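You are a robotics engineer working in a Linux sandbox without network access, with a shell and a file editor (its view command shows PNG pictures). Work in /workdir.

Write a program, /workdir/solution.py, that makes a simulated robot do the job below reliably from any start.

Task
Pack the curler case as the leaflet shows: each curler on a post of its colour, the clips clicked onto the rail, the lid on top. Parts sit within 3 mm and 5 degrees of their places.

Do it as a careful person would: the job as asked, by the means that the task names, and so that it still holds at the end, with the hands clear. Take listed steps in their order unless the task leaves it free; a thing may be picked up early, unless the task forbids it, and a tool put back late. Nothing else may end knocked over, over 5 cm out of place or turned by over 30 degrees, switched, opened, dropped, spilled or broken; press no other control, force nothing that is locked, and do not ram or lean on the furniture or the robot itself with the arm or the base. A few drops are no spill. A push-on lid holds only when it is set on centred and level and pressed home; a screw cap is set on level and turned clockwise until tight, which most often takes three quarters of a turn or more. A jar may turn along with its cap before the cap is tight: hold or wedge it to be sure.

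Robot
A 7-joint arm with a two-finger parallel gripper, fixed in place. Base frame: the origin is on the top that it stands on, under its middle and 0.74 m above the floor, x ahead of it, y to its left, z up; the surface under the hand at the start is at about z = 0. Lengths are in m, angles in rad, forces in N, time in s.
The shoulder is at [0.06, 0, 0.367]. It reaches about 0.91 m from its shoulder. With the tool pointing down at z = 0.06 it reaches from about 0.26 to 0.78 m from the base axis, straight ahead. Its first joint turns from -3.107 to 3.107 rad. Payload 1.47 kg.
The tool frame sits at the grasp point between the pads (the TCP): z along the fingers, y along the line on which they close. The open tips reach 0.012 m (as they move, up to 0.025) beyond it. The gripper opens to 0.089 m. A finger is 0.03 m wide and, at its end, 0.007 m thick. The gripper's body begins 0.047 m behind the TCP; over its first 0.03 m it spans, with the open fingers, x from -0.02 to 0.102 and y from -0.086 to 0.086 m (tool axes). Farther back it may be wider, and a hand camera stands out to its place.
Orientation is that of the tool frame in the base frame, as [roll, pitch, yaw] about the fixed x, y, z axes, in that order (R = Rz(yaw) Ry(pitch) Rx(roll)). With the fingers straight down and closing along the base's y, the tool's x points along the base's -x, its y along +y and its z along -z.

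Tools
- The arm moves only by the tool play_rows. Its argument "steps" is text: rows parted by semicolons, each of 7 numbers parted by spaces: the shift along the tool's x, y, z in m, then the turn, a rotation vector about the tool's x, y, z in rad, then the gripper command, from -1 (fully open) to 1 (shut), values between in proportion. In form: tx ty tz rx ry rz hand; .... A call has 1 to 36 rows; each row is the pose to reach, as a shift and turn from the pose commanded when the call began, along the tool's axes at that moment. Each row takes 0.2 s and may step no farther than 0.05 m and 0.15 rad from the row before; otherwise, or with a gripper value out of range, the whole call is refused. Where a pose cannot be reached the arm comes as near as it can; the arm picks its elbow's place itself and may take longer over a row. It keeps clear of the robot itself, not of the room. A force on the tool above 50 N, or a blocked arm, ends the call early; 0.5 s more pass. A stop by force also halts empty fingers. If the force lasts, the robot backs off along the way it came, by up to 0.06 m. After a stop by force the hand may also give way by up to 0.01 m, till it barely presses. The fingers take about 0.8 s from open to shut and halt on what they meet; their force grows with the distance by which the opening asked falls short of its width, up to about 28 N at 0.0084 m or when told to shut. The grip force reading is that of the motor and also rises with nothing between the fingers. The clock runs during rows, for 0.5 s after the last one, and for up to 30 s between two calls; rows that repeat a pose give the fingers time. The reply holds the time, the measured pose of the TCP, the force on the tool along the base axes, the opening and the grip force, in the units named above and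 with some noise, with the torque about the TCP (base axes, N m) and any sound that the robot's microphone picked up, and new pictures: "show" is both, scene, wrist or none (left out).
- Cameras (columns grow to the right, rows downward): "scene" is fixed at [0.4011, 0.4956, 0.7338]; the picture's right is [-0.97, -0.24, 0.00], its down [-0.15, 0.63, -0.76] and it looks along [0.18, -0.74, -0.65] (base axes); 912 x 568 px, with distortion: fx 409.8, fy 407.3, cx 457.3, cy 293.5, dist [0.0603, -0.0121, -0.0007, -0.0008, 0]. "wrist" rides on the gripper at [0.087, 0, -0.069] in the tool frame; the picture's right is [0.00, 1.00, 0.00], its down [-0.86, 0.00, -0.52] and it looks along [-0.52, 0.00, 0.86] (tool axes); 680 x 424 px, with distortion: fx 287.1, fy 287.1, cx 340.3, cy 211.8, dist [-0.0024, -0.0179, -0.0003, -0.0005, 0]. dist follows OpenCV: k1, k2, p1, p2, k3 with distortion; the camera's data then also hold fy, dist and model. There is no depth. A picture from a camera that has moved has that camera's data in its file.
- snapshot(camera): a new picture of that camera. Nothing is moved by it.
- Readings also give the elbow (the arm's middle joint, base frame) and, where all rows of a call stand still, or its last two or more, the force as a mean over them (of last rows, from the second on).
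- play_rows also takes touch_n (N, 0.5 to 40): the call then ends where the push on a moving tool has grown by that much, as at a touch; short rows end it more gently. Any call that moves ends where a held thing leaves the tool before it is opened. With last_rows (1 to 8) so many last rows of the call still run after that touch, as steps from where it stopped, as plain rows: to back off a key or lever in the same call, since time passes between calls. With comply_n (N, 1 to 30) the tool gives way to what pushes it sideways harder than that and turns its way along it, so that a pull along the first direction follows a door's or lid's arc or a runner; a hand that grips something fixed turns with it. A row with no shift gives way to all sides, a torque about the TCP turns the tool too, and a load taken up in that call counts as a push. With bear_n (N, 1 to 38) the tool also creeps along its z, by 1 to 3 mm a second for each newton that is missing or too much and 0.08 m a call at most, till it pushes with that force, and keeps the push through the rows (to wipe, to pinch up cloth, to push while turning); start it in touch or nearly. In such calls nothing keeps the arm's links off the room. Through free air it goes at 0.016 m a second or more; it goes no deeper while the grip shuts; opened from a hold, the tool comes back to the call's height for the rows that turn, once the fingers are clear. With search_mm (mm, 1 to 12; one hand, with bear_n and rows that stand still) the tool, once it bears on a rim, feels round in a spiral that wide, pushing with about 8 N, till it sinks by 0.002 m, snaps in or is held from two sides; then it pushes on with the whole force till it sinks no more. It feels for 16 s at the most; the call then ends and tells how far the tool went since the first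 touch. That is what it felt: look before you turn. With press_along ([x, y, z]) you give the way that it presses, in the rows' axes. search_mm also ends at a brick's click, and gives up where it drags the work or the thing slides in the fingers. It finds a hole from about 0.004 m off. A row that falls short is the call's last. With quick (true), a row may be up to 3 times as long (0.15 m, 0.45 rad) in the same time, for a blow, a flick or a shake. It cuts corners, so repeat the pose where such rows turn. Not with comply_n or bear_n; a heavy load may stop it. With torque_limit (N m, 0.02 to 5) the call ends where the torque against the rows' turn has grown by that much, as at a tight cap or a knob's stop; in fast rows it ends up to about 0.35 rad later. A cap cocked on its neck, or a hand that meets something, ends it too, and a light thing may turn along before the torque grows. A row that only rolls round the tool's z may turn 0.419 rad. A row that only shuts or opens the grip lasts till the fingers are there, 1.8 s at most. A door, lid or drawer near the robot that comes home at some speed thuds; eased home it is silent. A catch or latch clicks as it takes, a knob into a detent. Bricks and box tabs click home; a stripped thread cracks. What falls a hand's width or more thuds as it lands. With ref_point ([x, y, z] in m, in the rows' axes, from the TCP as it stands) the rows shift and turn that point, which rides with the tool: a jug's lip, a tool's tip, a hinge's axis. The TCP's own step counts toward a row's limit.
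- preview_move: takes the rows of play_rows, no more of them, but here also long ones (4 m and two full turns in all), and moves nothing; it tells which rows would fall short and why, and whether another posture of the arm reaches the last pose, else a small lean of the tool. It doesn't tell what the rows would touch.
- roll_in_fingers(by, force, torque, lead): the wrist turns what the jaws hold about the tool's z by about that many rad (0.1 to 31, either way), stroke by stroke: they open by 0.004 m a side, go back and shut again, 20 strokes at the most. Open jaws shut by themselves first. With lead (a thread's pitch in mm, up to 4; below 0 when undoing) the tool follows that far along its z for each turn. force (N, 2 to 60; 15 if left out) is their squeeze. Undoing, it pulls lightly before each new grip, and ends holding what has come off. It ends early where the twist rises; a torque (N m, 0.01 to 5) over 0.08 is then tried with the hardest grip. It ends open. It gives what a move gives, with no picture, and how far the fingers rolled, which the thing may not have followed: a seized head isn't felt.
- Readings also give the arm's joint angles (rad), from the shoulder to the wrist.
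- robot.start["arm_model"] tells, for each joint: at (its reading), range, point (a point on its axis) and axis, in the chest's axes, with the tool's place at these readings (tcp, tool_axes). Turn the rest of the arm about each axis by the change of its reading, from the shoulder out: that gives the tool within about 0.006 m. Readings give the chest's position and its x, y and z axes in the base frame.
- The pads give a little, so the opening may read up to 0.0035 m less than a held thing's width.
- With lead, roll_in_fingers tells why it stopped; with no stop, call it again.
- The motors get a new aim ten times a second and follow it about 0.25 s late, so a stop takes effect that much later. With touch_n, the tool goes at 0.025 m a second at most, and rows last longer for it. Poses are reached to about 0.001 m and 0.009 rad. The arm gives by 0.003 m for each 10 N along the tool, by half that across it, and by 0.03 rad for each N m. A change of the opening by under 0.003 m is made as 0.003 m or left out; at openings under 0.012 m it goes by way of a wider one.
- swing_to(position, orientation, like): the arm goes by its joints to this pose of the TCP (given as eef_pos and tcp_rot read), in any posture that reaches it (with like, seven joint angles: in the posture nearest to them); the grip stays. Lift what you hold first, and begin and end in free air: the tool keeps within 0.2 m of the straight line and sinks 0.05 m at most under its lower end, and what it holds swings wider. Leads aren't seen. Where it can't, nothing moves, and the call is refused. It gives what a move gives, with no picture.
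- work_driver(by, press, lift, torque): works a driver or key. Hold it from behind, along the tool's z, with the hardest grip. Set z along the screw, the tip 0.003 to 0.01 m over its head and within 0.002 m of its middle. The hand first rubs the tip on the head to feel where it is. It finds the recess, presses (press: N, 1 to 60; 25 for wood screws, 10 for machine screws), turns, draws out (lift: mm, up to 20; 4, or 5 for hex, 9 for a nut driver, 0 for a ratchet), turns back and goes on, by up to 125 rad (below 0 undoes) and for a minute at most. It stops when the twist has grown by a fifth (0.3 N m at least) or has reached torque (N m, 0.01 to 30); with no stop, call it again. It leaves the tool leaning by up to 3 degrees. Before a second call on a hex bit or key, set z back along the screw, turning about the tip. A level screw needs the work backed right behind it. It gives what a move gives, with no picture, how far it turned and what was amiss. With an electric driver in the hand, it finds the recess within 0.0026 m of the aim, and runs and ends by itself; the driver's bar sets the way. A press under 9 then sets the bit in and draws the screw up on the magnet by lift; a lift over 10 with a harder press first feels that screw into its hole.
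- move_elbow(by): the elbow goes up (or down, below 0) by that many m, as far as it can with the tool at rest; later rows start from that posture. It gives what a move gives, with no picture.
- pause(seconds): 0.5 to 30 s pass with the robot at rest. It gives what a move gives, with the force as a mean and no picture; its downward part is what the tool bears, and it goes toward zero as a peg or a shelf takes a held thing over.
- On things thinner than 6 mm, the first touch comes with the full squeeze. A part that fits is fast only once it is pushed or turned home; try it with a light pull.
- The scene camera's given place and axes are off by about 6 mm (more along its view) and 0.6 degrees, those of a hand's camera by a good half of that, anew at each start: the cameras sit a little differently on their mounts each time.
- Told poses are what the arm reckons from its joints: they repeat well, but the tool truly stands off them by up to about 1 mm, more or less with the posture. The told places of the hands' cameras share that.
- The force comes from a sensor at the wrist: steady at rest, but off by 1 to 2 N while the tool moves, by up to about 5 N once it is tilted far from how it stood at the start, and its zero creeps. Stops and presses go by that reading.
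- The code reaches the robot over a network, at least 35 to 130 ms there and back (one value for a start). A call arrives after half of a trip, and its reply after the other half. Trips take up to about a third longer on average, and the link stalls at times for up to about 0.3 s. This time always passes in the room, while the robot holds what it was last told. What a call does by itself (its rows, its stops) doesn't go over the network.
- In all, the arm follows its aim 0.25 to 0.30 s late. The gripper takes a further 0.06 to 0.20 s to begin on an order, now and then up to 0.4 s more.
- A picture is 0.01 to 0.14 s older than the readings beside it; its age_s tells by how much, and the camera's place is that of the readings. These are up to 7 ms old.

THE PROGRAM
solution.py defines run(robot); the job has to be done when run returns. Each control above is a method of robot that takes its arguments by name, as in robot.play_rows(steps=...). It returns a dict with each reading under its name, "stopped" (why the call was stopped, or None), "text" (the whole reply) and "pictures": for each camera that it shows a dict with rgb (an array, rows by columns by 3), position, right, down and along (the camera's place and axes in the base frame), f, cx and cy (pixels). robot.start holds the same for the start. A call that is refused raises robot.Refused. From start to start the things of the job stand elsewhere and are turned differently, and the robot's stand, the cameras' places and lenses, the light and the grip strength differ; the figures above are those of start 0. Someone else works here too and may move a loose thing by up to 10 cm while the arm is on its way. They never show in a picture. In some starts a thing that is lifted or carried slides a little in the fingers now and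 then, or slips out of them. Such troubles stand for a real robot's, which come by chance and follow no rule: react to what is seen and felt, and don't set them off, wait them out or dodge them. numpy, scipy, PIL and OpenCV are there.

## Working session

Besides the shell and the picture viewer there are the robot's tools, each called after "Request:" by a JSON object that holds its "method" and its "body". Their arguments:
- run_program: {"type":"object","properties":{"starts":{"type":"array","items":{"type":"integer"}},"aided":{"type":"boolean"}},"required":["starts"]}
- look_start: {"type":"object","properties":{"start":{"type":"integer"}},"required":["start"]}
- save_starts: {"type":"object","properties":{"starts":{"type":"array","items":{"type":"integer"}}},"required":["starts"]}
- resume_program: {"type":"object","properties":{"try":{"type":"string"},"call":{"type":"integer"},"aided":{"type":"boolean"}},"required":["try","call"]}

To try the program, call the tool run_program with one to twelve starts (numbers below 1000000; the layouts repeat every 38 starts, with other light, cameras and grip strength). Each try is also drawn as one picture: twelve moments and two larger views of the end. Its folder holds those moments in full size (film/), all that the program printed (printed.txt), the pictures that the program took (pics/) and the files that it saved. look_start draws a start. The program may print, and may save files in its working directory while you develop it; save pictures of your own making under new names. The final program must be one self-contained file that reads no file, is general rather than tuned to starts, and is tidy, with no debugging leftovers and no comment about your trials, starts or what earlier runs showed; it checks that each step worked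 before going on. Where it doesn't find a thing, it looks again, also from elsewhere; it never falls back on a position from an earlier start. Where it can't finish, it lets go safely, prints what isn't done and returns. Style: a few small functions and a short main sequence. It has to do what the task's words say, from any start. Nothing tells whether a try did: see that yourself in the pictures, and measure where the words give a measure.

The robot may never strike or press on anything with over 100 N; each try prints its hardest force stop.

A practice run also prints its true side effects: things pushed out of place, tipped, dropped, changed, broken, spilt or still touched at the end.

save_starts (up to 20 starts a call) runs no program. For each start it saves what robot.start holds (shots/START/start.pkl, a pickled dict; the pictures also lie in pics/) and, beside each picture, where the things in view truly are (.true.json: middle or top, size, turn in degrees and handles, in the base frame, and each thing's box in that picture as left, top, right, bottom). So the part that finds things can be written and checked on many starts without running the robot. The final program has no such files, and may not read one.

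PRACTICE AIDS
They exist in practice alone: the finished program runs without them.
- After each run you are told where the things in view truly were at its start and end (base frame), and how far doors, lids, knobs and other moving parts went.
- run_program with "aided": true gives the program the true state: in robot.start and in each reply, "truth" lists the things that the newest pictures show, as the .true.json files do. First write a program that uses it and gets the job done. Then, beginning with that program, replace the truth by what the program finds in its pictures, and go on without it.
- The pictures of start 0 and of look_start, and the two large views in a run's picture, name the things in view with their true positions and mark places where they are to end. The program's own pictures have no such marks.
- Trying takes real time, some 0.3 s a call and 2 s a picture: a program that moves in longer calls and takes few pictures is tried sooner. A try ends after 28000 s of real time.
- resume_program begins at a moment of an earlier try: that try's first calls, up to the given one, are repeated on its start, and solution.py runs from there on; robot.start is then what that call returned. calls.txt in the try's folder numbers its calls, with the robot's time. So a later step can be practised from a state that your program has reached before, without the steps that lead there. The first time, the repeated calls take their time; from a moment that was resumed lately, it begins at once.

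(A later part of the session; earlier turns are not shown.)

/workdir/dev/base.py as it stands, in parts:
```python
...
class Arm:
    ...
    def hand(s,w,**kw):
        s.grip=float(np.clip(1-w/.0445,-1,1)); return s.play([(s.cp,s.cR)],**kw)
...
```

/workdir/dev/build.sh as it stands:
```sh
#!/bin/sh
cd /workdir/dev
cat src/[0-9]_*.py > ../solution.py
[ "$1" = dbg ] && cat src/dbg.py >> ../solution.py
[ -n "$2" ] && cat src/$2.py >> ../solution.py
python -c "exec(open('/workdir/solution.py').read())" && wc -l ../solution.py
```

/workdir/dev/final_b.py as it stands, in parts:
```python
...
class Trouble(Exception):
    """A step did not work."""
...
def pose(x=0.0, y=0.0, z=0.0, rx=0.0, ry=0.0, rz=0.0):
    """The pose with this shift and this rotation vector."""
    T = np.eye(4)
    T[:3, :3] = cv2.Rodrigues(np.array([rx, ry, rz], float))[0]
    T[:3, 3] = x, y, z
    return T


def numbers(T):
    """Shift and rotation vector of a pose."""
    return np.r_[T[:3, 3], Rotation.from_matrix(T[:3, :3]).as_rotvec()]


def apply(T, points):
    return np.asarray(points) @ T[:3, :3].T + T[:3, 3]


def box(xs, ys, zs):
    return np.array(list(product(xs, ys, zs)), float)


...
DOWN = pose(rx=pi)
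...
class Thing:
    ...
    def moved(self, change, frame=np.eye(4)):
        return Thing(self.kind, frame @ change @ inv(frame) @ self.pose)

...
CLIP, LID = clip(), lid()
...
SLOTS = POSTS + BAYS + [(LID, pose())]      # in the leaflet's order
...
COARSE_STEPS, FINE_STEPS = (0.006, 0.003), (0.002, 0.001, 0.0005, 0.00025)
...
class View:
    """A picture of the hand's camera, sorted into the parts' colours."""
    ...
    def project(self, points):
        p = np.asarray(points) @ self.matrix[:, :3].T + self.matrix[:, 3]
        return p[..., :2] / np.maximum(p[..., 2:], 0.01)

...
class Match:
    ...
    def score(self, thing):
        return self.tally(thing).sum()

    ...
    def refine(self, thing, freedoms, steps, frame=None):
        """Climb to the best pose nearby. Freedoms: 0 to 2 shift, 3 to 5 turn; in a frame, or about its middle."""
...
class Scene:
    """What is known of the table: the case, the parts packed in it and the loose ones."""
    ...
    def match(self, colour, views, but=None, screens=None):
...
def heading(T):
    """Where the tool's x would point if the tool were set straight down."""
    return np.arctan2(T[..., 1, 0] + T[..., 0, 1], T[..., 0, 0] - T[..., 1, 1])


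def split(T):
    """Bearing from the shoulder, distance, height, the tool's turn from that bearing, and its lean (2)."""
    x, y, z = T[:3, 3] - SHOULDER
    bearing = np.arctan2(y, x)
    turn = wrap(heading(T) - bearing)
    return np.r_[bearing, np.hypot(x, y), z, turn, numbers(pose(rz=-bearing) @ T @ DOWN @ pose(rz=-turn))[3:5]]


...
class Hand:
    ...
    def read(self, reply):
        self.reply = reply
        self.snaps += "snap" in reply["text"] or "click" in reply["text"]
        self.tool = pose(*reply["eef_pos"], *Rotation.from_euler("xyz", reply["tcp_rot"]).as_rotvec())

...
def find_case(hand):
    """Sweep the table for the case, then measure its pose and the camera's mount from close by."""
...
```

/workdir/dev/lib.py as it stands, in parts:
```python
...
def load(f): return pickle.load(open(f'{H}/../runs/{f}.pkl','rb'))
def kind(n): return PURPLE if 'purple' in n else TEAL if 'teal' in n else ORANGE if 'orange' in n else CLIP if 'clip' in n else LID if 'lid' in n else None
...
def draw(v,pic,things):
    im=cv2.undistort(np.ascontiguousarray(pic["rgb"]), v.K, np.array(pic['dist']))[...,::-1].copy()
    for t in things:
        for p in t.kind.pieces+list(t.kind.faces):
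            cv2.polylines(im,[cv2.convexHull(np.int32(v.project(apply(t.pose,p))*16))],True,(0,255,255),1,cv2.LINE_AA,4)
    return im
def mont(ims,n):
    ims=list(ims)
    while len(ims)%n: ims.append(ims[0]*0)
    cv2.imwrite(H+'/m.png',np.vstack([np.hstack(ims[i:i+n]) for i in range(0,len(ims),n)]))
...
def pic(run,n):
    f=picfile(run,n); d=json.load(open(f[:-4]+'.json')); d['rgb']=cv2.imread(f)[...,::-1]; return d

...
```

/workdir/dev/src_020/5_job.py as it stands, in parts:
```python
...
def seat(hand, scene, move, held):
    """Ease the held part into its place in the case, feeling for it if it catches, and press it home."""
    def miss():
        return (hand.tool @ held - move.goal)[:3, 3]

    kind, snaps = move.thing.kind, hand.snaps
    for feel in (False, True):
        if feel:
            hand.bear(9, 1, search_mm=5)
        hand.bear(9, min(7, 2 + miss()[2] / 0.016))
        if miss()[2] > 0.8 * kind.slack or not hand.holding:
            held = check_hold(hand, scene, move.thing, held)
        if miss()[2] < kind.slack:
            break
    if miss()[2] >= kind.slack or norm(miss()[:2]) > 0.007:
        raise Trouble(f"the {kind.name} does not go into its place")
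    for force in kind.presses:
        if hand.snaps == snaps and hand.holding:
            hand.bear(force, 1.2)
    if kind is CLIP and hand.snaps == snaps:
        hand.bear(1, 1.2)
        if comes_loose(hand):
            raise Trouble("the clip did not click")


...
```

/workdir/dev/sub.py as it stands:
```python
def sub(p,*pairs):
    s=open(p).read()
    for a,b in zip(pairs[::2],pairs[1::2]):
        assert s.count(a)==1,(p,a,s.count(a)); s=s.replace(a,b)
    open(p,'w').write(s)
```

Request:
{"method": "run_program", "body": {"starts": [67,68,69,70,71,72,73,74,75,76], "aided": false}}

```text
start 67: the program ran to its end; ended at 775 s after 404 calls; force stops 0; side effects: none; picture: runs/023_start67/film.png
truly, at the start (base frame, m): large purple curler middle [0.339, 0.114, 0.045], turned 135.0 degrees; large purple curler middle [0.384, -0.033, 0.045], turned 135.0 degrees; large purple curler middle [0.285, -0.036, 0.045], turned 135.0 degrees; medium teal curler middle [0.435, 0.018, 0.045], turned 135.0 degrees; medium teal curler middle [0.288, 0.063, 0.045], turned 135.0 degrees; medium teal curler middle [0.333, -0.084, 0.045], turned 135.0 degrees; small orange curler middle [0.387, 0.066, 0.045], turned 135.0 degrees; small orange curler middle [0.336, 0.015, 0.045], turned 135.0 degrees; small orange curler middle [0.237, 0.012, 0.045], turned 135.0 degrees; curler case lid middle [0.614, -0.373, 0.06], turned 135.0 degrees; pink curler clip middle [0.778, -0.311, 0.031], turned 135.0 degrees; pink curler clip middle [0.737, -0.27, 0.031], turned 135.0 degrees; pink curler clip middle [0.696, -0.229, 0.031], turned 135.0 degrees; pink curler clip middle [0.655, -0.188, 0.031], turned 135.0 degrees; curler case middle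 [0.474, -0.17, 0.051], turned 135.0 degrees; roller case work board middle [0.474, -0.17, 0.009], turned 135.0 degrees
truly, at the end (base frame, m): large purple curler middle [0.452, -0.215, 0.079], turned 120.0 degrees; large purple curler middle [0.487, -0.251, 0.079], turned 137.0 degrees; large purple curler middle [0.417, -0.18, 0.079], turned 110.0 degrees; medium teal curler middle [0.522, -0.216, 0.079], turned 123.0 degrees; medium teal curler middle [0.452, -0.145, 0.079], turned 174.0 degrees; medium teal curler middle [0.487, -0.18, 0.079], turned 142.0 degrees; small orange curler middle [0.555, -0.183, 0.079], turned 153.0 degrees; small orange curler middle [0.52, -0.148, 0.079], turned 145.0 degrees; small orange curler middle [0.484, -0.112, 0.079], turned -170.0 degrees; curler case lid middle [0.472, -0.169, 0.094], turned 135.0 degrees; pink curler clip middle [0.456, -0.079, 0.074], turned -45.0 degrees; pink curler clip middle [0.432, -0.103, 0.074], turned 135.0 degrees; pink curler clip middle [0.383, -0.151, 0.074], turned 135.0 degrees; pink curler clip middle [0.408, -0.127, 0.074], turned 135.0 degrees; curler case middle [0.473, -0.169, 0.051], turned 135.0 degrees; roller case work board middle [0.474, -0.17, 0.009], turned 135.0 degrees
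Looking again: the purple curler is no longer where it was
The case is packed.

start 68: the program ran to its end; ended at 745 s after 396 calls; force stops 0; side effects: none; picture: runs/023_start68/film.png
truly, at the start (base frame, m): large purple curler middle [0.339, 0.114, 0.045], turned 135.0 degrees; large purple curler middle [0.384, -0.033, 0.045], turned 135.0 degrees; large purple curler middle [0.285, -0.036, 0.045], turned 135.0 degrees; medium teal curler middle [0.435, 0.018, 0.045], turned 135.0 degrees; medium teal curler middle [0.288, 0.063, 0.045], turned 135.0 degrees; medium teal curler middle [0.333, -0.084, 0.045], turned 135.0 degrees; small orange curler middle [0.387, 0.066, 0.045], turned 135.0 degrees; small orange curler middle [0.336, 0.015, 0.045], turned 135.0 degrees; small orange curler middle [0.237, 0.012, 0.045], turned 135.0 degrees; curler case lid middle [0.614, -0.373, 0.06], turned 135.0 degrees; pink curler clip middle [0.778, -0.311, 0.031], turned 135.0 degrees; pink curler clip middle [0.737, -0.27, 0.031], turned 135.0 degrees; pink curler clip middle [0.696, -0.229, 0.031], turned 135.0 degrees; pink curler clip middle [0.655, -0.188, 0.031], turned 135.0 degrees; roller case leaflet middle [0.302, -0.434, 0.133], turned 138.0 degrees; curler case middle [0.474, -0.17, 0.051], turned 135.0 degrees
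truly, at the end (base frame, m): large purple curler middle [0.452, -0.216, 0.079], turned 127.0 degrees; large purple curler middle [0.487, -0.251, 0.079], turned 129.0 degrees; large purple curler middle [0.416, -0.181, 0.079], turned 84.0 degrees; medium teal curler middle [0.523, -0.216, 0.079], turned -167.0 degrees; medium teal curler middle [0.452, -0.145, 0.079], turned 173.0 degrees; medium teal curler middle [0.487, -0.18, 0.079], turned 145.0 degrees; small orange curler middle [0.555, -0.183, 0.079], turned 150.0 degrees; small orange curler middle [0.52, -0.147, 0.079], turned 140.0 degrees; small orange curler middle [0.484, -0.112, 0.079], turned -176.0 degrees; curler case lid middle [0.472, -0.169, 0.094], turned 135.0 degrees; pink curler clip middle [0.455, -0.079, 0.074], turned -44.0 degrees; pink curler clip middle [0.431, -0.104, 0.074], turned 135.0 degrees; pink curler clip middle [0.407, -0.128, 0.074], turned 135.0 degrees; pink curler clip middle [0.383, -0.152, 0.074], turned 135.0 degrees; curler case middle [0.473, -0.169, 0.051], turned 135.0 degrees; roller case work board middle [0.474, -0.17, 0.009], turned 135.0 degrees
The case is packed.

start 69: the program ran to its end; ended at 740 s after 389 calls; force stops 0; side effects: none; picture: runs/023_start69/film.png
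truly, at the start (base frame, m): large purple curler middle [0.339, 0.114, 0.045], turned 135.0 degrees; large purple curler middle [0.384, -0.033, 0.045], turned 135.0 degrees; large purple curler middle [0.285, -0.036, 0.045], turned 135.0 degrees; medium teal curler middle [0.435, 0.018, 0.045], turned 135.0 degrees; medium teal curler middle [0.288, 0.063, 0.045], turned 135.0 degrees; medium teal curler middle [0.333, -0.084, 0.045], turned 135.0 degrees; small orange curler middle [0.387, 0.066, 0.045], turned 135.0 degrees; small orange curler middle [0.336, 0.015, 0.045], turned 135.0 degrees; small orange curler middle [0.237, 0.012, 0.045], turned 135.0 degrees; curler case lid middle [0.614, -0.373, 0.06], turned 135.0 degrees; pink curler clip middle [0.778, -0.311, 0.031], turned 135.0 degrees; pink curler clip middle [0.737, -0.27, 0.031], turned 135.0 degrees; pink curler clip middle [0.696, -0.229, 0.031], turned 135.0 degrees; pink curler clip middle [0.655, -0.188, 0.031], turned 135.0 degrees; curler case middle [0.474, -0.17, 0.051], turned 135.0 degrees; roller case work board middle [0.474, -0.17, 0.009], turned 135.0 degrees
truly, at the end (base frame, m): large purple curler middle [0.452, -0.216, 0.079], turned 123.0 degrees; large purple curler middle [0.487, -0.251, 0.079], turned 134.0 degrees; large purple curler middle [0.416, -0.18, 0.079], turned 108.0 degrees; medium teal curler middle [0.522, -0.216, 0.079], turned -173.0 degrees; medium teal curler middle [0.451, -0.145, 0.079], turned 173.0 degrees; medium teal curler middle [0.487, -0.18, 0.079], turned 152.0 degrees; small orange curler middle [0.555, -0.184, 0.079], turned 151.0 degrees; small orange curler middle [0.519, -0.148, 0.079], turned 144.0 degrees; small orange curler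 middle [0.484, -0.113, 0.079], turned -171.0 degrees; curler case lid middle [0.472, -0.169, 0.094], turned 135.0 degrees; pink curler clip middle [0.456, -0.08, 0.074], turned -45.0 degrees; pink curler clip middle [0.431, -0.104, 0.074], turned 135.0 degrees; pink curler clip middle [0.383, -0.151, 0.074], turned 135.0 degrees; pink curler clip middle [0.407, -0.128, 0.074], turned 135.0 degrees; curler case middle [0.473, -0.169, 0.051], turned 135.0 degrees; roller case work board middle [0.474, -0.17, 0.009], turned 135.0 degrees
The case is packed.

start 70: the program ran to its end; ended at 739 s after 388 calls; force stops 0; side effects: none; picture: runs/023_start70/film.png
truly, at the start (base frame, m): large purple curler middle [0.339, 0.114, 0.045], turned 135.0 degrees; large purple curler middle [0.384, -0.033, 0.045], turned 135.0 degrees; large purple curler middle [0.285, -0.036, 0.045], turned 135.0 degrees; medium teal curler middle [0.435, 0.018, 0.045], turned 135.0 degrees; medium teal curler middle [0.288, 0.063, 0.045], turned 135.0 degrees; medium teal curler middle [0.333, -0.084, 0.045], turned 135.0 degrees; small orange curler middle [0.387, 0.066, 0.045], turned 135.0 degrees; small orange curler middle [0.336, 0.015, 0.045], turned 135.0 degrees; small orange curler middle [0.237, 0.012, 0.045], turned 135.0 degrees; curler case lid middle [0.614, -0.373, 0.06], turned 135.0 degrees; pink curler clip middle [0.778, -0.311, 0.031], turned 135.0 degrees; pink curler clip middle [0.737, -0.27, 0.031], turned 135.0 degrees; pink curler clip middle [0.696, -0.229, 0.031], turned 135.0 degrees; pink curler clip middle [0.655, -0.188, 0.031], turned 135.0 degrees
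truly, at the end (base frame, m): large purple curler middle [0.452, -0.216, 0.079], turned 127.0 degrees; large purple curler middle [0.487, -0.251, 0.079], turned 119.0 degrees; large purple curler middle [0.416, -0.18, 0.079], turned 110.0 degrees; medium teal curler middle [0.522, -0.216, 0.079], turned 148.0 degrees; medium teal curler middle [0.452, -0.145, 0.079], turned -176.0 degrees; medium teal curler middle [0.487, -0.18, 0.079], turned 147.0 degrees; small orange curler middle [0.555, -0.183, 0.079], turned 151.0 degrees; small orange curler middle [0.519, -0.148, 0.079], turned 147.0 degrees; small orange curler middle [0.484, -0.113, 0.079], turned -166.0 degrees; curler case lid middle [0.473, -0.169, 0.094], turned 135.0 degrees; pink curler clip middle [0.455, -0.079, 0.074], turned -45.0 degrees; pink curler clip middle [0.431, -0.103, 0.074], turned 135.0 degrees; pink curler clip middle [0.407, -0.128, 0.074], turned 135.0 degrees; pink curler clip middle [0.383, -0.152, 0.074], turned 135.0 degrees; curler case middle [0.473, -0.169, 0.051], turned 135.0 degrees; roller case work board middle [0.474, -0.17, 0.009], turned 135.0 degrees
The case is packed.

start 71: the program ran to its end; ended at 1125 s after 566 calls; force stops 0; side effects: none; picture: runs/023_start71/film.png
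truly, at the start (base frame, m): large purple curler middle [0.339, 0.114, 0.045], turned 135.0 degrees; large purple curler middle [0.384, -0.033, 0.045], turned 135.0 degrees; large purple curler middle [0.285, -0.036, 0.045], turned 135.0 degrees; medium teal curler middle [0.435, 0.018, 0.045], turned 135.0 degrees; medium teal curler middle [0.288, 0.063, 0.045], turned 135.0 degrees; medium teal curler middle [0.333, -0.084, 0.045], turned 135.0 degrees; small orange curler middle [0.387, 0.066, 0.045], turned 135.0 degrees; small orange curler middle [0.336, 0.015, 0.045], turned 135.0 degrees; small orange curler middle [0.237, 0.012, 0.045], turned 135.0 degrees; curler case lid middle [0.614, -0.373, 0.06], turned 135.0 degrees; pink curler clip middle [0.778, -0.311, 0.031], turned 135.0 degrees; pink curler clip middle [0.737, -0.27, 0.031], turned 135.0 degrees; pink curler clip middle [0.696, -0.229, 0.031], turned 135.0 degrees; pink curler clip middle [0.655, -0.188, 0.031], turned 135.0 degrees; curler case middle [0.474, -0.17, 0.051], turned 135.0 degrees; roller case work board middle [0.474, -0.17, 0.009], turned 135.0 degrees
truly, at the end (base frame, m): large purple curler middle [0.451, -0.216, 0.079], turned -152.0 degrees; large purple curler middle [0.487, -0.251, 0.079], turned 129.0 degrees; large purple curler middle [0.416, -0.181, 0.079], turned 108.0 degrees; medium teal curler middle [0.522, -0.216, 0.079], turned 111.0 degrees; medium teal curler middle [0.451, -0.145, 0.079], turned -178.0 degrees; medium teal curler middle [0.487, -0.181, 0.079], turned 145.0 degrees; small orange curler middle [0.554, -0.183, 0.079], turned 164.0 degrees; small orange curler middle [0.519, -0.148, 0.079], turned 153.0 degrees; small orange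 curler middle [0.484, -0.113, 0.079], turned -171.0 degrees; curler case lid middle [0.472, -0.169, 0.094], turned 135.0 degrees; pink curler clip middle [0.455, -0.08, 0.074], turned -45.0 degrees; pink curler clip middle [0.431, -0.104, 0.074], turned 135.0 degrees; pink curler clip middle [0.407, -0.128, 0.074], turned 136.0 degrees; pink curler clip middle [0.383, -0.152, 0.074], turned 135.0 degrees; curler case middle [0.473, -0.17, 0.051], turned 135.0 degrees; roller case work board middle [0.474, -0.17, 0.009], turned 135.0 degrees
Looking again: the clip does not go into its place
Looking again: the lid does not go into its place
Looking again: the lid does not go into its place
The case is packed.

start 72: the program ran to its end; ended at 816 s after 430 calls; force stops 0; side effects: none; picture: runs/023_start72/film.png
truly, at the start (base frame, m): large purple curler middle [0.339, 0.114, 0.045], turned 135.0 degrees; large purple curler middle [0.384, -0.033, 0.045], turned 135.0 degrees; large purple curler middle [0.285, -0.036, 0.045], turned 135.0 degrees; medium teal curler middle [0.435, 0.018, 0.045], turned 135.0 degrees; medium teal curler middle [0.288, 0.063, 0.045], turned 135.0 degrees; medium teal curler middle [0.333, -0.084, 0.045], turned 135.0 degrees; small orange curler middle [0.387, 0.066, 0.045], turned 135.0 degrees; small orange curler middle [0.336, 0.015, 0.045], turned 135.0 degrees; small orange curler middle [0.237, 0.012, 0.045], turned 135.0 degrees; curler case lid middle [0.614, -0.373, 0.06], turned 135.0 degrees; pink curler clip middle [0.778, -0.311, 0.031], turned 135.0 degrees; pink curler clip middle [0.737, -0.27, 0.031], turned 135.0 degrees; pink curler clip middle [0.696, -0.229, 0.031], turned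 135.0 degrees; pink curler clip middle [0.655, -0.188, 0.031], turned 135.0 degrees
truly, at the end (base frame, m): large purple curler middle [0.487, -0.251, 0.079], turned 129.0 degrees; large purple curler middle [0.452, -0.216, 0.079], turned 116.0 degrees; large purple curler middle [0.416, -0.181, 0.079], turned 101.0 degrees; medium teal curler middle [0.522, -0.216, 0.079], turned -178.0 degrees; medium teal curler middle [0.452, -0.145, 0.079], turned -178.0 degrees; medium teal curler middle [0.487, -0.181, 0.079], turned 146.0 degrees; small orange curler middle [0.555, -0.183, 0.079], turned 150.0 degrees; small orange curler middle [0.519, -0.148, 0.079], turned 149.0 degrees; small orange curler middle [0.484, -0.113, 0.079], turned -165.0 degrees; curler case lid middle [0.472, -0.169, 0.094], turned 135.0 degrees; pink curler clip middle [0.455, -0.079, 0.074], turned -45.0 degrees; pink curler clip middle [0.431, -0.104, 0.074], turned 135.0 degrees; pink curler clip middle [0.407, -0.128, 0.074], turned 135.0 degrees; pink curler clip middle [0.383, -0.152, 0.074], turned 135.0 degrees; curler case middle [0.473, -0.169, 0.051], turned 135.0 degrees; roller case work board middle [0.474, -0.17, 0.009], turned 135.0 degrees
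Looking again: the purple curler is no longer where it was
The case is packed.

start 73: the program ran to its end; ended at 766 s after 416 calls; force stops 0; side effects: none; picture: runs/023_start73/film.png
truly, at the start (base frame, m): large purple curler middle [0.339, 0.114, 0.045], turned 135.0 degrees; large purple curler middle [0.384, -0.033, 0.045], turned 135.0 degrees; large purple curler middle [0.285, -0.036, 0.045], turned 135.0 degrees; medium teal curler middle [0.435, 0.018, 0.045], turned 135.0 degrees; medium teal curler middle [0.288, 0.063, 0.045], turned 135.0 degrees; medium teal curler middle [0.333, -0.084, 0.045], turned 135.0 degrees; small orange curler middle [0.387, 0.066, 0.045], turned 135.0 degrees; small orange curler middle [0.336, 0.015, 0.045], turned 135.0 degrees; small orange curler middle [0.237, 0.012, 0.045], turned 135.0 degrees; curler case lid middle [0.614, -0.373, 0.06], turned 135.0 degrees; pink curler clip middle [0.778, -0.311, 0.031], turned 135.0 degrees; pink curler clip middle [0.737, -0.27, 0.031], turned 135.0 degrees; pink curler clip middle [0.696, -0.229, 0.031], turned 135.0 degrees; pink curler clip middle [0.655, -0.188, 0.031], turned 135.0 degrees; curler case middle [0.474, -0.17, 0.051], turned 135.0 degrees; roller case work board middle [0.474, -0.17, 0.009], turned 135.0 degrees
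truly, at the end (base frame, m): large purple curler middle [0.452, -0.216, 0.079], turned 127.0 degrees; large purple curler middle [0.487, -0.251, 0.079], turned 128.0 degrees; large purple curler middle [0.416, -0.18, 0.079], turned 109.0 degrees; medium teal curler middle [0.522, -0.216, 0.079], turned 82.0 degrees; medium teal curler middle [0.451, -0.145, 0.079], turned -179.0 degrees; medium teal curler middle [0.487, -0.181, 0.079], turned 153.0 degrees; small orange curler middle [0.555, -0.183, 0.079], turned 144.0 degrees; small orange curler middle [0.519, -0.148, 0.079], turned 131.0 degrees; small orange curler middle [0.484, -0.113, 0.079], turned -174.0 degrees; curler case lid middle [0.472, -0.169, 0.094], turned 135.0 degrees; pink curler clip middle [0.455, -0.079, 0.074], turned -45.0 degrees; pink curler clip middle [0.431, -0.103, 0.074], turned 135.0 degrees; pink curler clip middle [0.383, -0.152, 0.074], turned 135.0 degrees; pink curler clip middle [0.407, -0.128, 0.074], turned 135.0 degrees; curler case middle [0.473, -0.169, 0.051], turned 135.0 degrees; roller case work board middle [0.474, -0.17, 0.009], turned 135.0 degrees
The case is packed.

start 74: the program ran to its end; ended at 714 s after 378 calls; force stops 0; side effects: none; picture: runs/023_start74/film.png
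truly, at the start (base frame, m): large purple curler middle [0.339, 0.114, 0.045], turned 135.0 degrees; large purple curler middle [0.384, -0.033, 0.045], turned 135.0 degrees; large purple curler middle [0.285, -0.036, 0.045], turned 135.0 degrees; medium teal curler middle [0.435, 0.018, 0.045], turned 135.0 degrees; medium teal curler middle [0.288, 0.063, 0.045], turned 135.0 degrees; medium teal curler middle [0.333, -0.084, 0.045], turned 135.0 degrees; small orange curler middle [0.387, 0.066, 0.045], turned 135.0 degrees; small orange curler middle [0.336, 0.015, 0.045], turned 135.0 degrees; small orange curler middle [0.237, 0.012, 0.045], turned 135.0 degrees; curler case lid middle [0.614, -0.373, 0.06], turned 135.0 degrees; pink curler clip middle [0.778, -0.311, 0.031], turned 135.0 degrees; pink curler clip middle [0.737, -0.27, 0.031], turned 135.0 degrees; pink curler clip middle [0.696, -0.229, 0.031], turned 135.0 degrees; pink curler clip middle [0.655, -0.188, 0.031], turned 135.0 degrees; curler case middle [0.474, -0.17, 0.051], turned 135.0 degrees; roller case work board middle [0.474, -0.17, 0.009], turned 135.0 degrees
truly, at the end (base frame, m): large purple curler middle [0.451, -0.216, 0.079], turned 128.0 degrees; large purple curler middle [0.487, -0.252, 0.079], turned 123.0 degrees; large purple curler middle [0.416, -0.181, 0.079], turned 108.0 degrees; medium teal curler middle [0.522, -0.216, 0.079], turned 114.0 degrees; medium teal curler middle [0.451, -0.145, 0.079], turned 172.0 degrees; medium teal curler middle [0.487, -0.181, 0.079], turned 142.0 degrees; small orange curler middle [0.555, -0.183, 0.079], turned 147.0 degrees; small orange curler middle [0.519, -0.148, 0.079], turned 146.0 degrees; small orange curler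 middle [0.484, -0.113, 0.079], turned -176.0 degrees; curler case lid middle [0.472, -0.169, 0.094], turned 135.0 degrees; pink curler clip middle [0.455, -0.08, 0.074], turned -45.0 degrees; pink curler clip middle [0.431, -0.104, 0.074], turned 135.0 degrees; pink curler clip middle [0.407, -0.128, 0.074], turned 135.0 degrees; pink curler clip middle [0.383, -0.152, 0.074], turned 135.0 degrees; curler case middle [0.473, -0.169, 0.051], turned 135.0 degrees; roller case work board middle [0.474, -0.17, 0.009], turned 135.0 degrees
The case is packed.

start 75: the program ran to its end; ended at 848 s after 449 calls; force stops 0; side effects: none; picture: runs/023_start75/film.png
truly, at the start (base frame, m): large purple curler middle [0.339, 0.114, 0.045], turned 135.0 degrees; large purple curler middle [0.384, -0.033, 0.045], turned 135.0 degrees; large purple curler middle [0.285, -0.036, 0.045], turned 135.0 degrees; medium teal curler middle [0.435, 0.018, 0.045], turned 135.0 degrees; medium teal curler middle [0.288, 0.063, 0.045], turned 135.0 degrees; medium teal curler middle [0.333, -0.084, 0.045], turned 135.0 degrees; small orange curler middle [0.387, 0.066, 0.045], turned 135.0 degrees; small orange curler middle [0.336, 0.015, 0.045], turned 135.0 degrees; small orange curler middle [0.237, 0.012, 0.045], turned 135.0 degrees; curler case lid middle [0.614, -0.373, 0.06], turned 135.0 degrees; pink curler clip middle [0.778, -0.311, 0.031], turned 135.0 degrees; pink curler clip middle [0.737, -0.27, 0.031], turned 135.0 degrees; pink curler clip middle [0.696, -0.229, 0.031], turned 135.0 degrees; pink curler clip middle [0.655, -0.188, 0.031], turned 135.0 degrees
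truly, at the end (base frame, m): large purple curler middle [0.452, -0.216, 0.079], turned -153.0 degrees; large purple curler middle [0.487, -0.251, 0.079], turned 126.0 degrees; large purple curler middle [0.416, -0.18, 0.079], turned 108.0 degrees; medium teal curler middle [0.523, -0.215, 0.079], turned 155.0 degrees; medium teal curler middle [0.452, -0.145, 0.079], turned 173.0 degrees; medium teal curler middle [0.487, -0.18, 0.079], turned 148.0 degrees; small orange curler middle [0.555, -0.183, 0.079], turned 154.0 degrees; small orange curler middle [0.52, -0.147, 0.079], turned 140.0 degrees; small orange curler middle [0.484, -0.112, 0.079], turned -161.0 degrees; curler case lid middle [0.472, -0.169, 0.094], turned 135.0 degrees; pink curler clip middle [0.455, -0.079, 0.074], turned -45.0 degrees; pink curler clip middle [0.431, -0.103, 0.074], turned 135.0 degrees; pink curler clip middle [0.383, -0.152, 0.074], turned 135.0 degrees; pink curler clip middle [0.407, -0.128, 0.074], turned 135.0 degrees; curler case middle [0.473, -0.169, 0.051], turned 135.0 degrees; roller case work board middle [0.474, -0.17, 0.009], turned 135.0 degrees
Looking again: stopped in row 6: the held thing left the tool; the commanded pose is now the measured one
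The case is packed.

start 76: the program ran to its end; ended at 1141 s after 583 calls; force stops 0; side effects: none; picture: runs/023_start76/film.png
truly, at the start (base frame, m): large purple curler middle [0.339, 0.114, 0.045], turned 135.0 degrees; large purple curler middle [0.384, -0.033, 0.045], turned 135.0 degrees; large purple curler middle [0.285, -0.036, 0.045], turned 135.0 degrees; medium teal curler middle [0.435, 0.018, 0.045], turned 135.0 degrees; medium teal curler middle [0.288, 0.063, 0.045], turned 135.0 degrees; medium teal curler middle [0.333, -0.084, 0.045], turned 135.0 degrees; small orange curler middle [0.387, 0.066, 0.045], turned 135.0 degrees; small orange curler middle [0.336, 0.015, 0.045], turned 135.0 degrees; small orange curler middle [0.237, 0.012, 0.045], turned 135.0 degrees; curler case lid middle [0.614, -0.373, 0.06], turned 135.0 degrees; pink curler clip middle [0.778, -0.311, 0.031], turned 135.0 degrees; pink curler clip middle [0.737, -0.27, 0.031], turned 135.0 degrees; pink curler clip middle [0.696, -0.229, 0.031], turned 135.0 degrees; pink curler clip middle [0.655, -0.188, 0.031], turned 135.0 degrees
truly, at the end (base frame, m): large purple curler middle [0.452, -0.216, 0.079], turned 129.0 degrees; large purple curler middle [0.487, -0.251, 0.079], turned 129.0 degrees; large purple curler middle [0.416, -0.18, 0.079], turned 109.0 degrees; medium teal curler middle [0.522, -0.216, 0.079], turned 111.0 degrees; medium teal curler middle [0.452, -0.145, 0.079], turned 179.0 degrees; medium teal curler middle [0.487, -0.18, 0.079], turned 153.0 degrees; small orange curler middle [0.555, -0.183, 0.079], turned 157.0 degrees; small orange curler middle [0.484, -0.112, 0.079], turned 108.0 degrees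; small orange curler middle [0.519, -0.148, 0.079], turned -132.0 degrees; curler case lid middle [0.472, -0.169, 0.094], turned 135.0 degrees; pink curler clip middle [0.456, -0.079, 0.074], turned -45.0 degrees; pink curler clip middle [0.432, -0.103, 0.074], turned 135.0 degrees; pink curler clip middle [0.407, -0.127, 0.074], turned 135.0 degrees; pink curler clip middle [0.383, -0.152, 0.074], turned 135.0 degrees; curler case middle [0.473, -0.169, 0.051], turned 135.0 degrees; roller case work board middle [0.474, -0.17, 0.009], turned 135.0 degrees
Looking again: stopped in row 10: the held thing left the tool; the commanded pose is now the measured one
Looking again: stopped in row 12: the held thing left the tool; the commanded pose is now the measured one
Looking again: something teal has turned up near the orange curler
The case is packed.
```

```bash
cd /workdir; cd dev; python - <<'E'
exec(open('lib.py').read())
RUN='023_start71'
cam=np.eye(4); cam[:3,:3]=np.array([[0,1,0],[-.857,0,-.515],[-.515,0,.857]]).T; cam[:3,3]=.087,0,-.069
class RH(FakeHand):
    n=0; mount=np.eye(4); aim=tool=pose(.4,0,.3)@DOWN
    def look(s):
        s.n+=1; v=View(pic(RUN,s.n),s.mount); s.tool=s.aim=v.told@inv(cam); return v
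    def travel(s,*a,**k): pass
    glide=swing=move=set_jaws=travel
h=RH(); sc=find_case(h); print(h.n,(numbers(sc.case)*1000).round(1),(numbers(h.mount)*1000).round(1))
pickle.dump((sc.case,h.mount),open('r71.pkl','wb'))
calls=[l.split() for l in open(f'../runs/{RUN}/calls.txt') if 'snapshot' in l]
for n in range(60,len(calls)+1):
    d=pic(RUN,n); T=np.eye(4); T[:3]=np.c_[d['right'],d['down'],d['along'],d['position']]; T=T@inv(cam)
    if T[2,3]<.24: print(n,calls[n-1][0],calls[n-1][1],(T[:3,3]*1000).round(1),'hd %.1f p %.1f r %.1f'%tuple(np.degrees([heading(T),np.arcsin(T[2,0]),np.arcsin(T[2,1])])))
E
```

```text
7 [ 473.2 -168.7   45.8    0.     0.  2365.5] [-1.5  1.9  1.2  0.5  1.2  0.9]
60 210 415.4 [387.8  65.8 114.9] hd 4.8 p -6.3 r -0.1
61 216 427.7 [ 558.8 -181.   187.9] hd 30.3 p -6.4 r -0.0
62 223 441.9 [ 556.5 -180.8  153.6] hd 30.8 p -6.7 r -0.3
63 226 446.6 [337.2  14.8 153.6] hd -1.5 p -6.3 r -0.2
64 228 449.4 [336.9  14.4 114.7] hd -1.4 p -6.4 r -0.2
65 234 460.7 [ 522.1 -146.6  189.1] hd 15.6 p -6.0 r 0.2
66 241 474.9 [ 521.  -147.   153.2] hd 15.5 p -6.1 r -0.1
67 244 479.2 [243.2  10.7 155.3] hd 6.7 p -18.2 r -0.2
68 246 481.9 [242.7  11.9 116.8] hd 6.7 p -18.2 r -0.3
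69 253 495.8 [ 487.5 -106.6  186.9] hd 60.6 p -17.9 r 0.3
70 260 510.0 [ 486.9 -106.3  155.3] hd 60.6 p -17.9 r 0.1
71 263 515.6 [ 654.  -187.2  152.2] hd -45.7 p -0.2 r 0.2
72 265 519.6 [ 654.2 -186.8   84.4] hd -44.7 p -0.2 r -0.2
73 273 533.2 [ 383.3 -152.   178.8] hd -44.4 p -0.4 r 0.3
74 286 557.4 [ 695.3 -227.1  151.5] hd -46.1 p 0.1 r -0.0
75 288 561.3 [ 695.8 -228.3   84. ] hd -45.6 p -0.1 r 0.0
76 295 573.6 [ 406.2 -128.7  180.4] hd -44.1 p -0.5 r 0.2
77 307 595.9 [ 733.7 -264.3  154.1] hd -43.9 p 7.8 r 0.2
78 309 599.8 [ 734.3 -266.5   86.4] hd -43.9 p 7.8 r 0.2
79 316 612.2 [ 427.5 -102.   179. ] hd -44.3 p 7.8 r -0.0
80 320 620.7 [ 429.8 -101.3  113. ] hd -44.3 p 8.0 r -0.1
81 323 640.5 [ 428.9 -100.4  112.8] hd -44.2 p 9.3 r 0.9
88 352 697.0 [ 740.2 -239.9  147.5] hd 79.0 p -12.3 r -0.1
89 354 701.3 [ 712.8 -255.3  147.6] hd -21.5 p 11.7 r 0.0
90 358 708.2 [ 723.3 -285.2  148.3] hd -122.0 p -12.0 r -0.1
91 364 722.5 [ 733.7 -263.2  153.3] hd 137.7 p -7.9 r 0.0
92 366 726.4 [ 734.  -264.3   86.1] hd 137.2 p -8.4 r -0.1
93 373 738.9 [ 428.8 -101.1  178.6] hd 135.5 p -7.9 r 0.2
94 386 763.9 [ 770.4 -301.5  156.3] hd 135.9 p -22.2 r -0.2
95 388 767.8 [ 770.2 -303.3   88.6] hd 135.4 p -22.3 r -0.1
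96 398 787.6 [462.  -85.7 180. ] hd -44.3 p -22.0 r 0.0
97 409 809.7 [ 473.1 -168.9  226.4] hd -122.6 p -0.3 r 0.1
98 411 813.9 [ 473.4 -169.2  226.5] hd -22.4 p -0.1 r -0.1
99 413 818.1 [ 473.6 -169.5  226.5] hd 78.0 p 0.1 r 0.2
100 418 826.9 [ 615.1 -372.1  151.8] hd -44.5 p -0.1 r -0.3
101 420 828.5 [ 614.4 -372.8  142.9] hd -45.0 p -0.1 r -0.3
102 426 839.3 [ 471.2 -169.3  231.3] hd -44.5 p -0.3 r -0.3
103 429 846.6 [ 472.6 -169.3  155.2] hd -44.5 p -0.0 r 0.1
104 432 866.4 [ 474.  -171.4  154.7] hd -44.5 p -3.0 r -0.9
111 460 920.0 [ 616.8 -373.4  218.9] hd 66.4 p -0.1 r -0.0
112 464 926.8 [ 615.8 -372.7  218.7] hd -33.8 p 0.0 r -0.3
113 466 931.0 [ 617.1 -372.7  219. ] hd -134.0 p -0.2 r 0.1
114 470 936.9 [ 471.8 -168.2  226.5] hd -122.2 p -0.0 r 0.4
115 472 941.1 [ 471.9 -168.3  226.1] hd -22.1 p -0.2 r 0.1
116 474 945.3 [ 472.  -169.   226.3] hd 77.8 p 0.1 r -0.1
117 479 954.8 [ 612.9 -370.8  153.9] hd -44.4 p 7.7 r 0.2
118 481 956.3 [ 612.2 -370.6  144. ] hd -44.4 p 7.7 r 0.2
119 488 968.4 [ 468.6 -166.3  233.8] hd -44.4 p 8.2 r 0.0
120 491 975.7 [ 470.4 -166.5  158.3] hd -44.5 p 8.4 r -0.3
121 494 995.7 [ 469.6 -167.6  157.3] hd -44.6 p 4.8 r -0.7
128 522 1049.5 [ 619.1 -377.7  218.4] hd 66.2 p -0.1 r -0.2
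129 526 1056.3 [ 618.8 -377.7  218.9] hd -34.2 p -0.2 r -0.1
130 528 1060.5 [ 620.1 -376.9  218.9] hd -134.4 p 0.0 r -0.1
131 532 1066.3 [ 472.1 -168.3  226.3] hd -122.4 p -0.1 r 0.3
132 534 1070.6 [ 471.1 -169.   226.6] hd -22.2 p -0.1 r -0.0
133 536 1074.8 [ 472.6 -169.6  226. ] hd 78.0 p 0.0 r 0.1
134 541 1084.5 [ 612.5 -373.1  154.9] hd -44.9 p 16.0 r 0.0
135 543 1086.0 [ 613.4 -372.8  145.2] hd -45.4 p 16.0 r 0.0
136 550 1098.1 [ 466.  -164.2  236.2] hd -44.4 p 15.7 r -0.0
```

View /workdir/runs/023_start76/film.png

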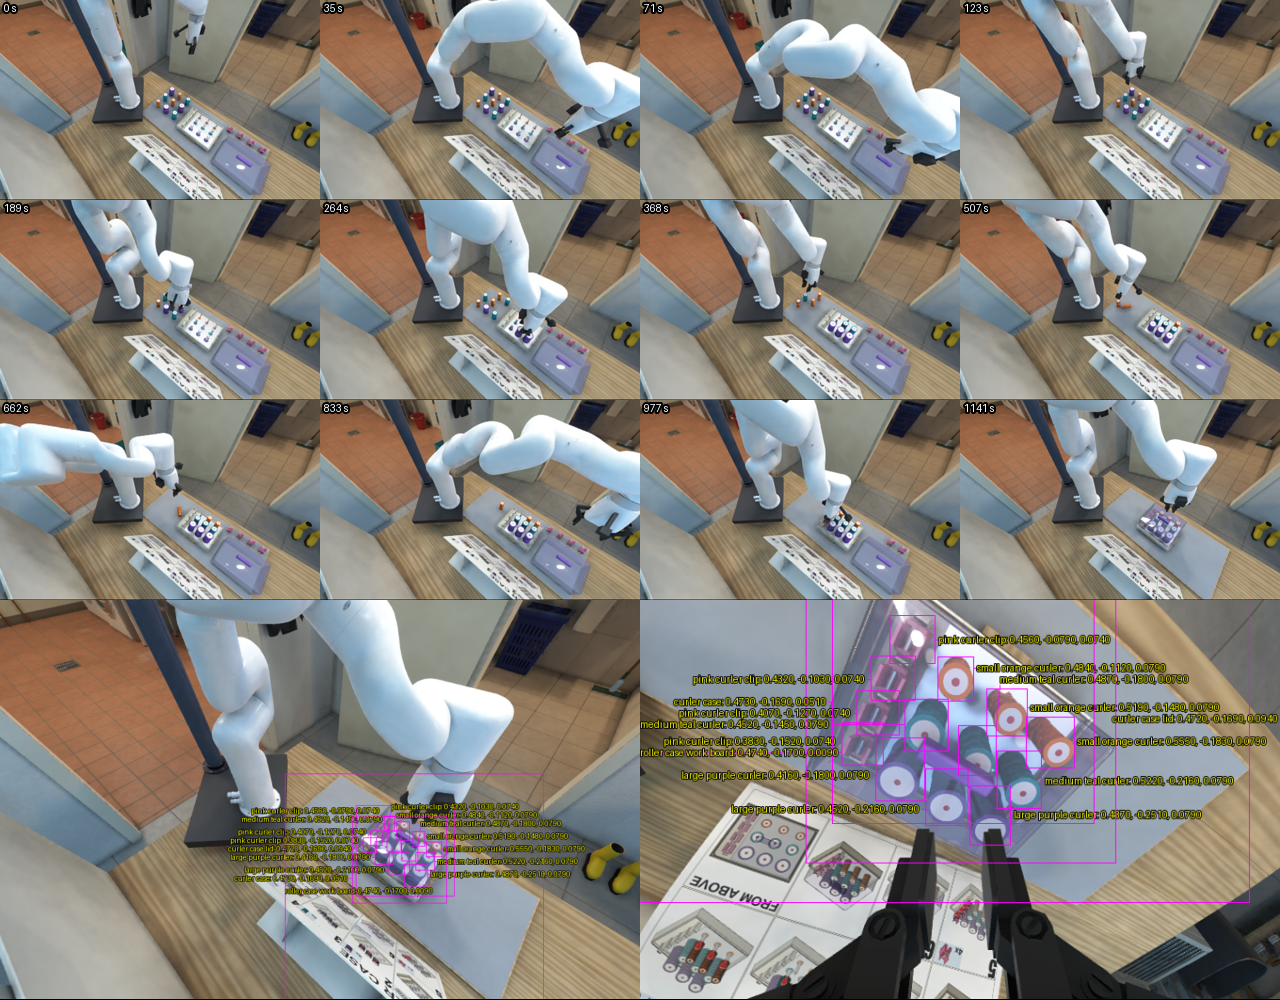

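```bash
cd /workdir/dev; cat > t_71.py <<'E'
exec(open('lib.py').read())
RUN='023_start71'; case,mount=pickle.load(open('r71.pkl','rb'))
cam=np.eye(4); cam[:3,:3]=np.array([[0,1,0],[-.857,0,-.515],[-.515,0,.857]]).T; cam[:3,3]=.087,0,-.069
sc=Scene(case); sc.packed=[Thing(k,case@T) for k,T in SLOTS[:-1]]
ims=[]
for n,k,gi in ((102,LID,0),(103,LID,0),(104,LID,0),(119,LID,1),(120,LID,1),(121,LID,1),(136,LID,3),(79,CLIP,1),(80,CLIP,1)):
    p=pic(RUN,n); v=View(p,mount); tool=v.told@inv(cam)
    if k is CLIP: sc.packed=sc.packed[:9]+sc.packed[9:11]
    g=min([g for g in k.grips if g.packs and g.width<.02],key=lambda g:-(tool@inv(g.tool))[2,2])
    seen=Thing(k,tool@inv(g.tool)); m=sc.match(k.colour,[v],screens=[seen.coloured]); pads=pose(*apply(tool,(0,0,.01)),rz=heading(tool))
    s0=m.score(seen); prof=[round(m.score(seen.moved(pose(z=dz/1000)))/max(s0,1),3) for dz in (2,1,0,-1,-2,-3,-4,-5,-6)]
    a=m.refine(seen,(2,),FINE_STEPS,pads); b=m.refine(a,(2,4),FINE_STEPS,pads)
    print(n,'foot z %.1f'%(seen.pose[2,3]*1000),s0,prof,'| dz %.1f'%((a.middle-seen.middle)[2]*1000),'| %.3f'%(m.score(b)/m.score(a)),(numbers(inv(seen.pose)@b.pose)*1000).round(1))
    im=draw(v,p,[seen])
    if k is LID:
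        c=apply(seen.pose,box((-.101,.101),(-.081,.081),(0,.077)))
        for i,j in combinations(range(8),2):
            if bin(i^j).count('1')==1:
                q=np.linspace(c[i],c[j],30); q=q[apply(inv(v.camera),q)[:,2]>.02]
                if len(q)>1: cv2.polylines(im,[np.int32(v.project(q)*16)],False,(0,255,0),1,cv2.LINE_AA,4)
    cv2.putText(im,str(n),(5,20),0,.7,(0,0,255),2); ims.append(im)
mont([ims[i] for i in (0,1,3,4)],2)
E
python t_71.py
```

```text
102 foot z 126.7 11917 [np.float64(0.966), np.float64(0.985), np.float64(1.0), np.float64(1.019), np.float64(1.022), np.float64(1.022), np.float64(1.022), np.float64(1.005), np.float64(0.973)] | dz -3.5 | 1.017 [  6.6  -0.   -2.   -0.  -67.2   0.3]
103 foot z 50.6 11807 [np.float64(0.962), np.float64(0.987), np.float64(1.0), np.float64(1.019), np.float64(1.023), np.float64(1.023), np.float64(1.023), np.float64(1.011), np.float64(0.962)] | dz -2.0 | 1.019 [  7.4   0.   -2.2   0.  -76.9  -0.1]
104 foot z 50.2 11283 [np.float64(0.926), np.float64(0.975), np.float64(1.0), np.float64(1.021), np.float64(1.024), np.float64(1.014), np.float64(0.985), np.float64(0.967), np.float64(0.932)] | dz -1.8 | 1.022 [  10.    -0.    -1.2   -0.  -103.5    1.6]
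119 foot z 127.3 14963 [np.float64(0.984), np.float64(0.99), np.float64(1.0), np.float64(1.003), np.float64(0.986), np.float64(0.963), np.float64(0.935), np.float64(0.902), np.float64(0.877)] | dz -1.0 | 1.000 [-0.  0. -1.  0. -0.  0.]
120 foot z 51.8 13434 [np.float64(0.98), np.float64(0.991), np.float64(1.0), np.float64(1.01), np.float64(1.01), np.float64(1.014), np.float64(1.017), np.float64(1.02), np.float64(1.018)] | dz -4.8 | 1.015 [  5.8  -0.   -4.2  -0.  -57.6   0.3]
121 foot z 50.8 12860 [np.float64(0.962), np.float64(0.983), np.float64(1.0), np.float64(1.007), np.float64(1.012), np.float64(1.019), np.float64(1.021), np.float64(1.014), np.float64(1.016)] | dz -4.0 | 1.035 [  13.1   -0.     0.7   -0.2 -131.6    1.6]
136 foot z 128.3 17737 [np.float64(0.982), np.float64(0.987), np.float64(1.0), np.float64(0.997), np.float64(1.002), np.float64(0.983), np.float64(0.973), np.float64(0.951), np.float64(0.936)] | dz -1.3 | 1.042 [  18.4    0.     6.8   -0.  -192.     0.1]
79 foot z 126.8 14902 [np.float64(0.926), np.float64(0.964), np.float64(1.0), np.float64(1.003), np.float64(1.008), np.float64(1.007), np.float64(0.999), np.float64(0.968), np.float64(0.956)] | dz -2.0 | 1.001 [-0.5 -0.  -2.   0.  11.5 -0. ]
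80 foot z 60.9 13504 [np.float64(0.931), np.float64(0.966), np.float64(1.0), np.float64(1.003), np.float64(1.007), np.float64(1.003), np.float64(0.993), np.float64(0.97), np.float64(0.945)] | dz -2.0 | 1.009 [-1.5 -0.  -3.3  0.  34.4 -0.1]
```

View /workdir/dev/m.png

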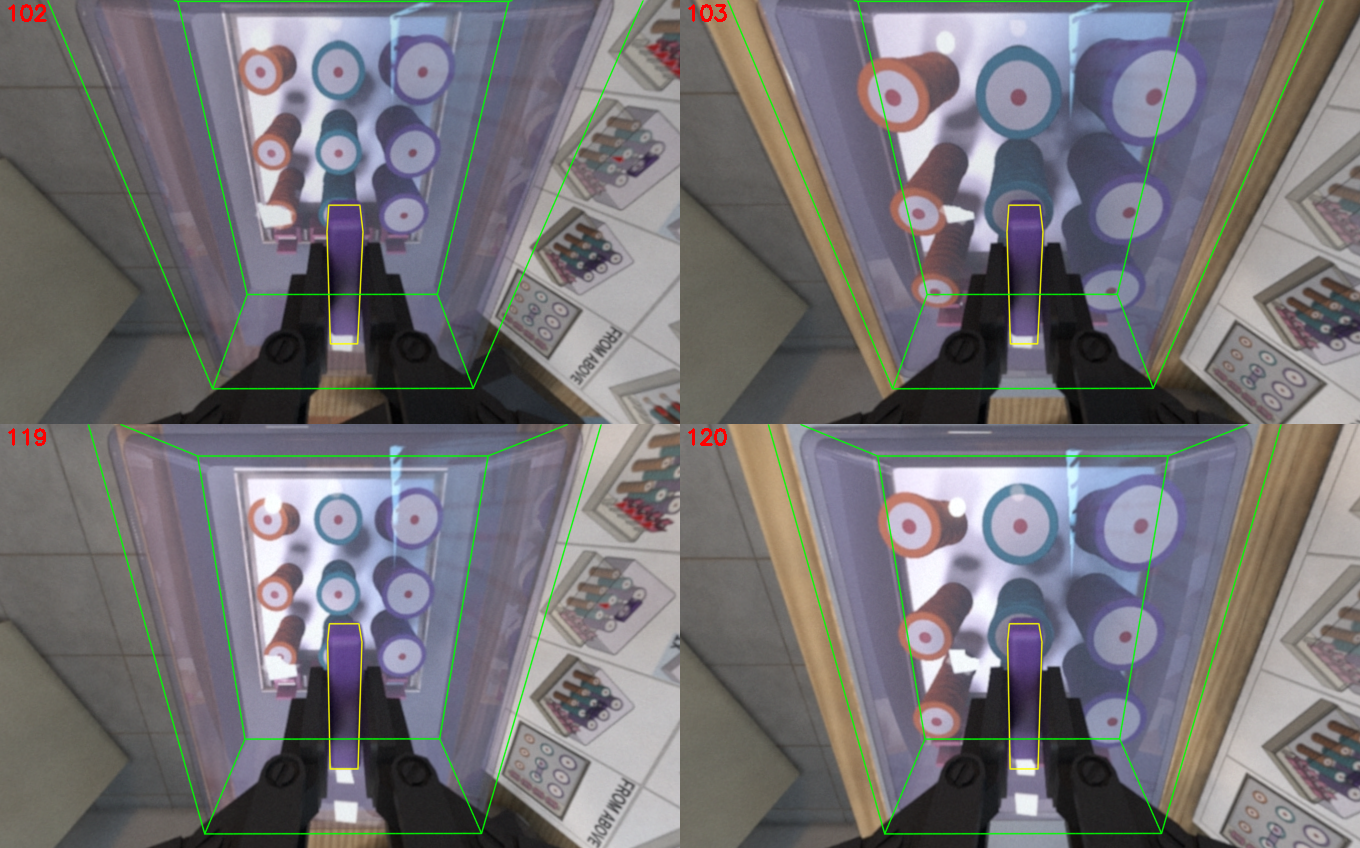

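```bash
cd /workdir/dev; grep -h 'SHOWS.*lid' ../runs/02[02]_*/log.txt | sed 's/.*SHOWS \([A-Za-z]*\).*ERR \(\[[^]]*\]\).*seen \(\[[^]]*\]\).*/\1 \2 \3/' | sort | awk '{printf "%s | ", $0} NR%3==0{print ""}'; echo
python - <<'E'
from sub import sub
sub('src/5_job.py',
'''    if miss()[2] >= kind.slack or norm(miss()[:2]) > 0.007:
''','''    if max(miss()[2], norm(miss()[:2])) > 0.007:        # less may be a slide in the jaws; the later checks tell
''')
E
cat > src/slide.py <<'E'

# practice only: every part seems 4.5 mm higher in the jaws than it is (as after an unseen slide)
_check_hold = check_hold
def check_hold(hand, scene, thing, held):
    first = not getattr(hand, '_slid', None) is thing
    if not first:
        if not hand.holding: raise Trouble('slipped')
        return held
    hand._slid = thing
    held = _check_hold(hand, scene, thing, held)
    return inv(hand.tool) @ pose(z=0.0045) @ hand.tool @ held
E
./build.sh dbg slide
```

```text
False [ 0.2 -0.7 -3.1] [ 0.8 -1.   4. ] | False [ 0.3 -1.2 -3.1] [ 0.  -0.3  3.3] | True [ 0.  -0.6  0.2] [-0.5 -0.5  1. ] | 
True [ 0.1 -0.5 -0.2] [-0.5 -0.3 -0.5] | True [ 0.4 -1.   0.2] [-0.5 -0.5  0.2] | True [ 0.5 -0.3  0.7] [ 0.5 -1.   0. ] | 
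True [ 0.5 -1.2  0.3] [ 0.  -0.5  1.3] | True [ 0.7 -0.9 -0.1] [-1.   0.3  0.5] | True [ 0.7 -1.1 -0.3] [0.2 0.2 0.8] | 
True [ 0.7 -1.5  0.2] [-0.2 -0.5  0.5] | True [ 0.8  0.5 -0.2] [-0.5 -0.5  0.5] | True [ 1.1  1.2 -0.3] [-0.5 -0.5  0. ] | 
True [ 1.1 -0.1  0.3] [-0.7 -0.3  0. ] | True [ 1.1 -1.5  0.3] [-0.5 -0.3  0.3] | True [-0.  -0.6 -0.4] [ 0.  -0.3  0.3] | 
True [-0.3  0.7 -0.2] [-0.5  0.   0.3] | True [-0.3 -1.5  0.6] [0.3 0.3 0. ] | True [-0.6  1.1  0.3] [-0.2 -0.3  0.7] | 
True [-0.6 -0.6  0.4] [-0.8 -0.5  0.7] | True [-0.6 -1.6  0.5] [-0.5 -0.5  0. ] | True [-0.7  0.2 -0.3] [-0.3 -0.2 -0.3] | 
True [0.6 0.5 0.1] [-0.2 -0.5  0.5] | True [1.  1.  0.8] [-0.5 -0.5  1. ] | True [1.2 0.3 0.4] [-0.3 -0.3  0.3] | 

1237 ../solution.py
```

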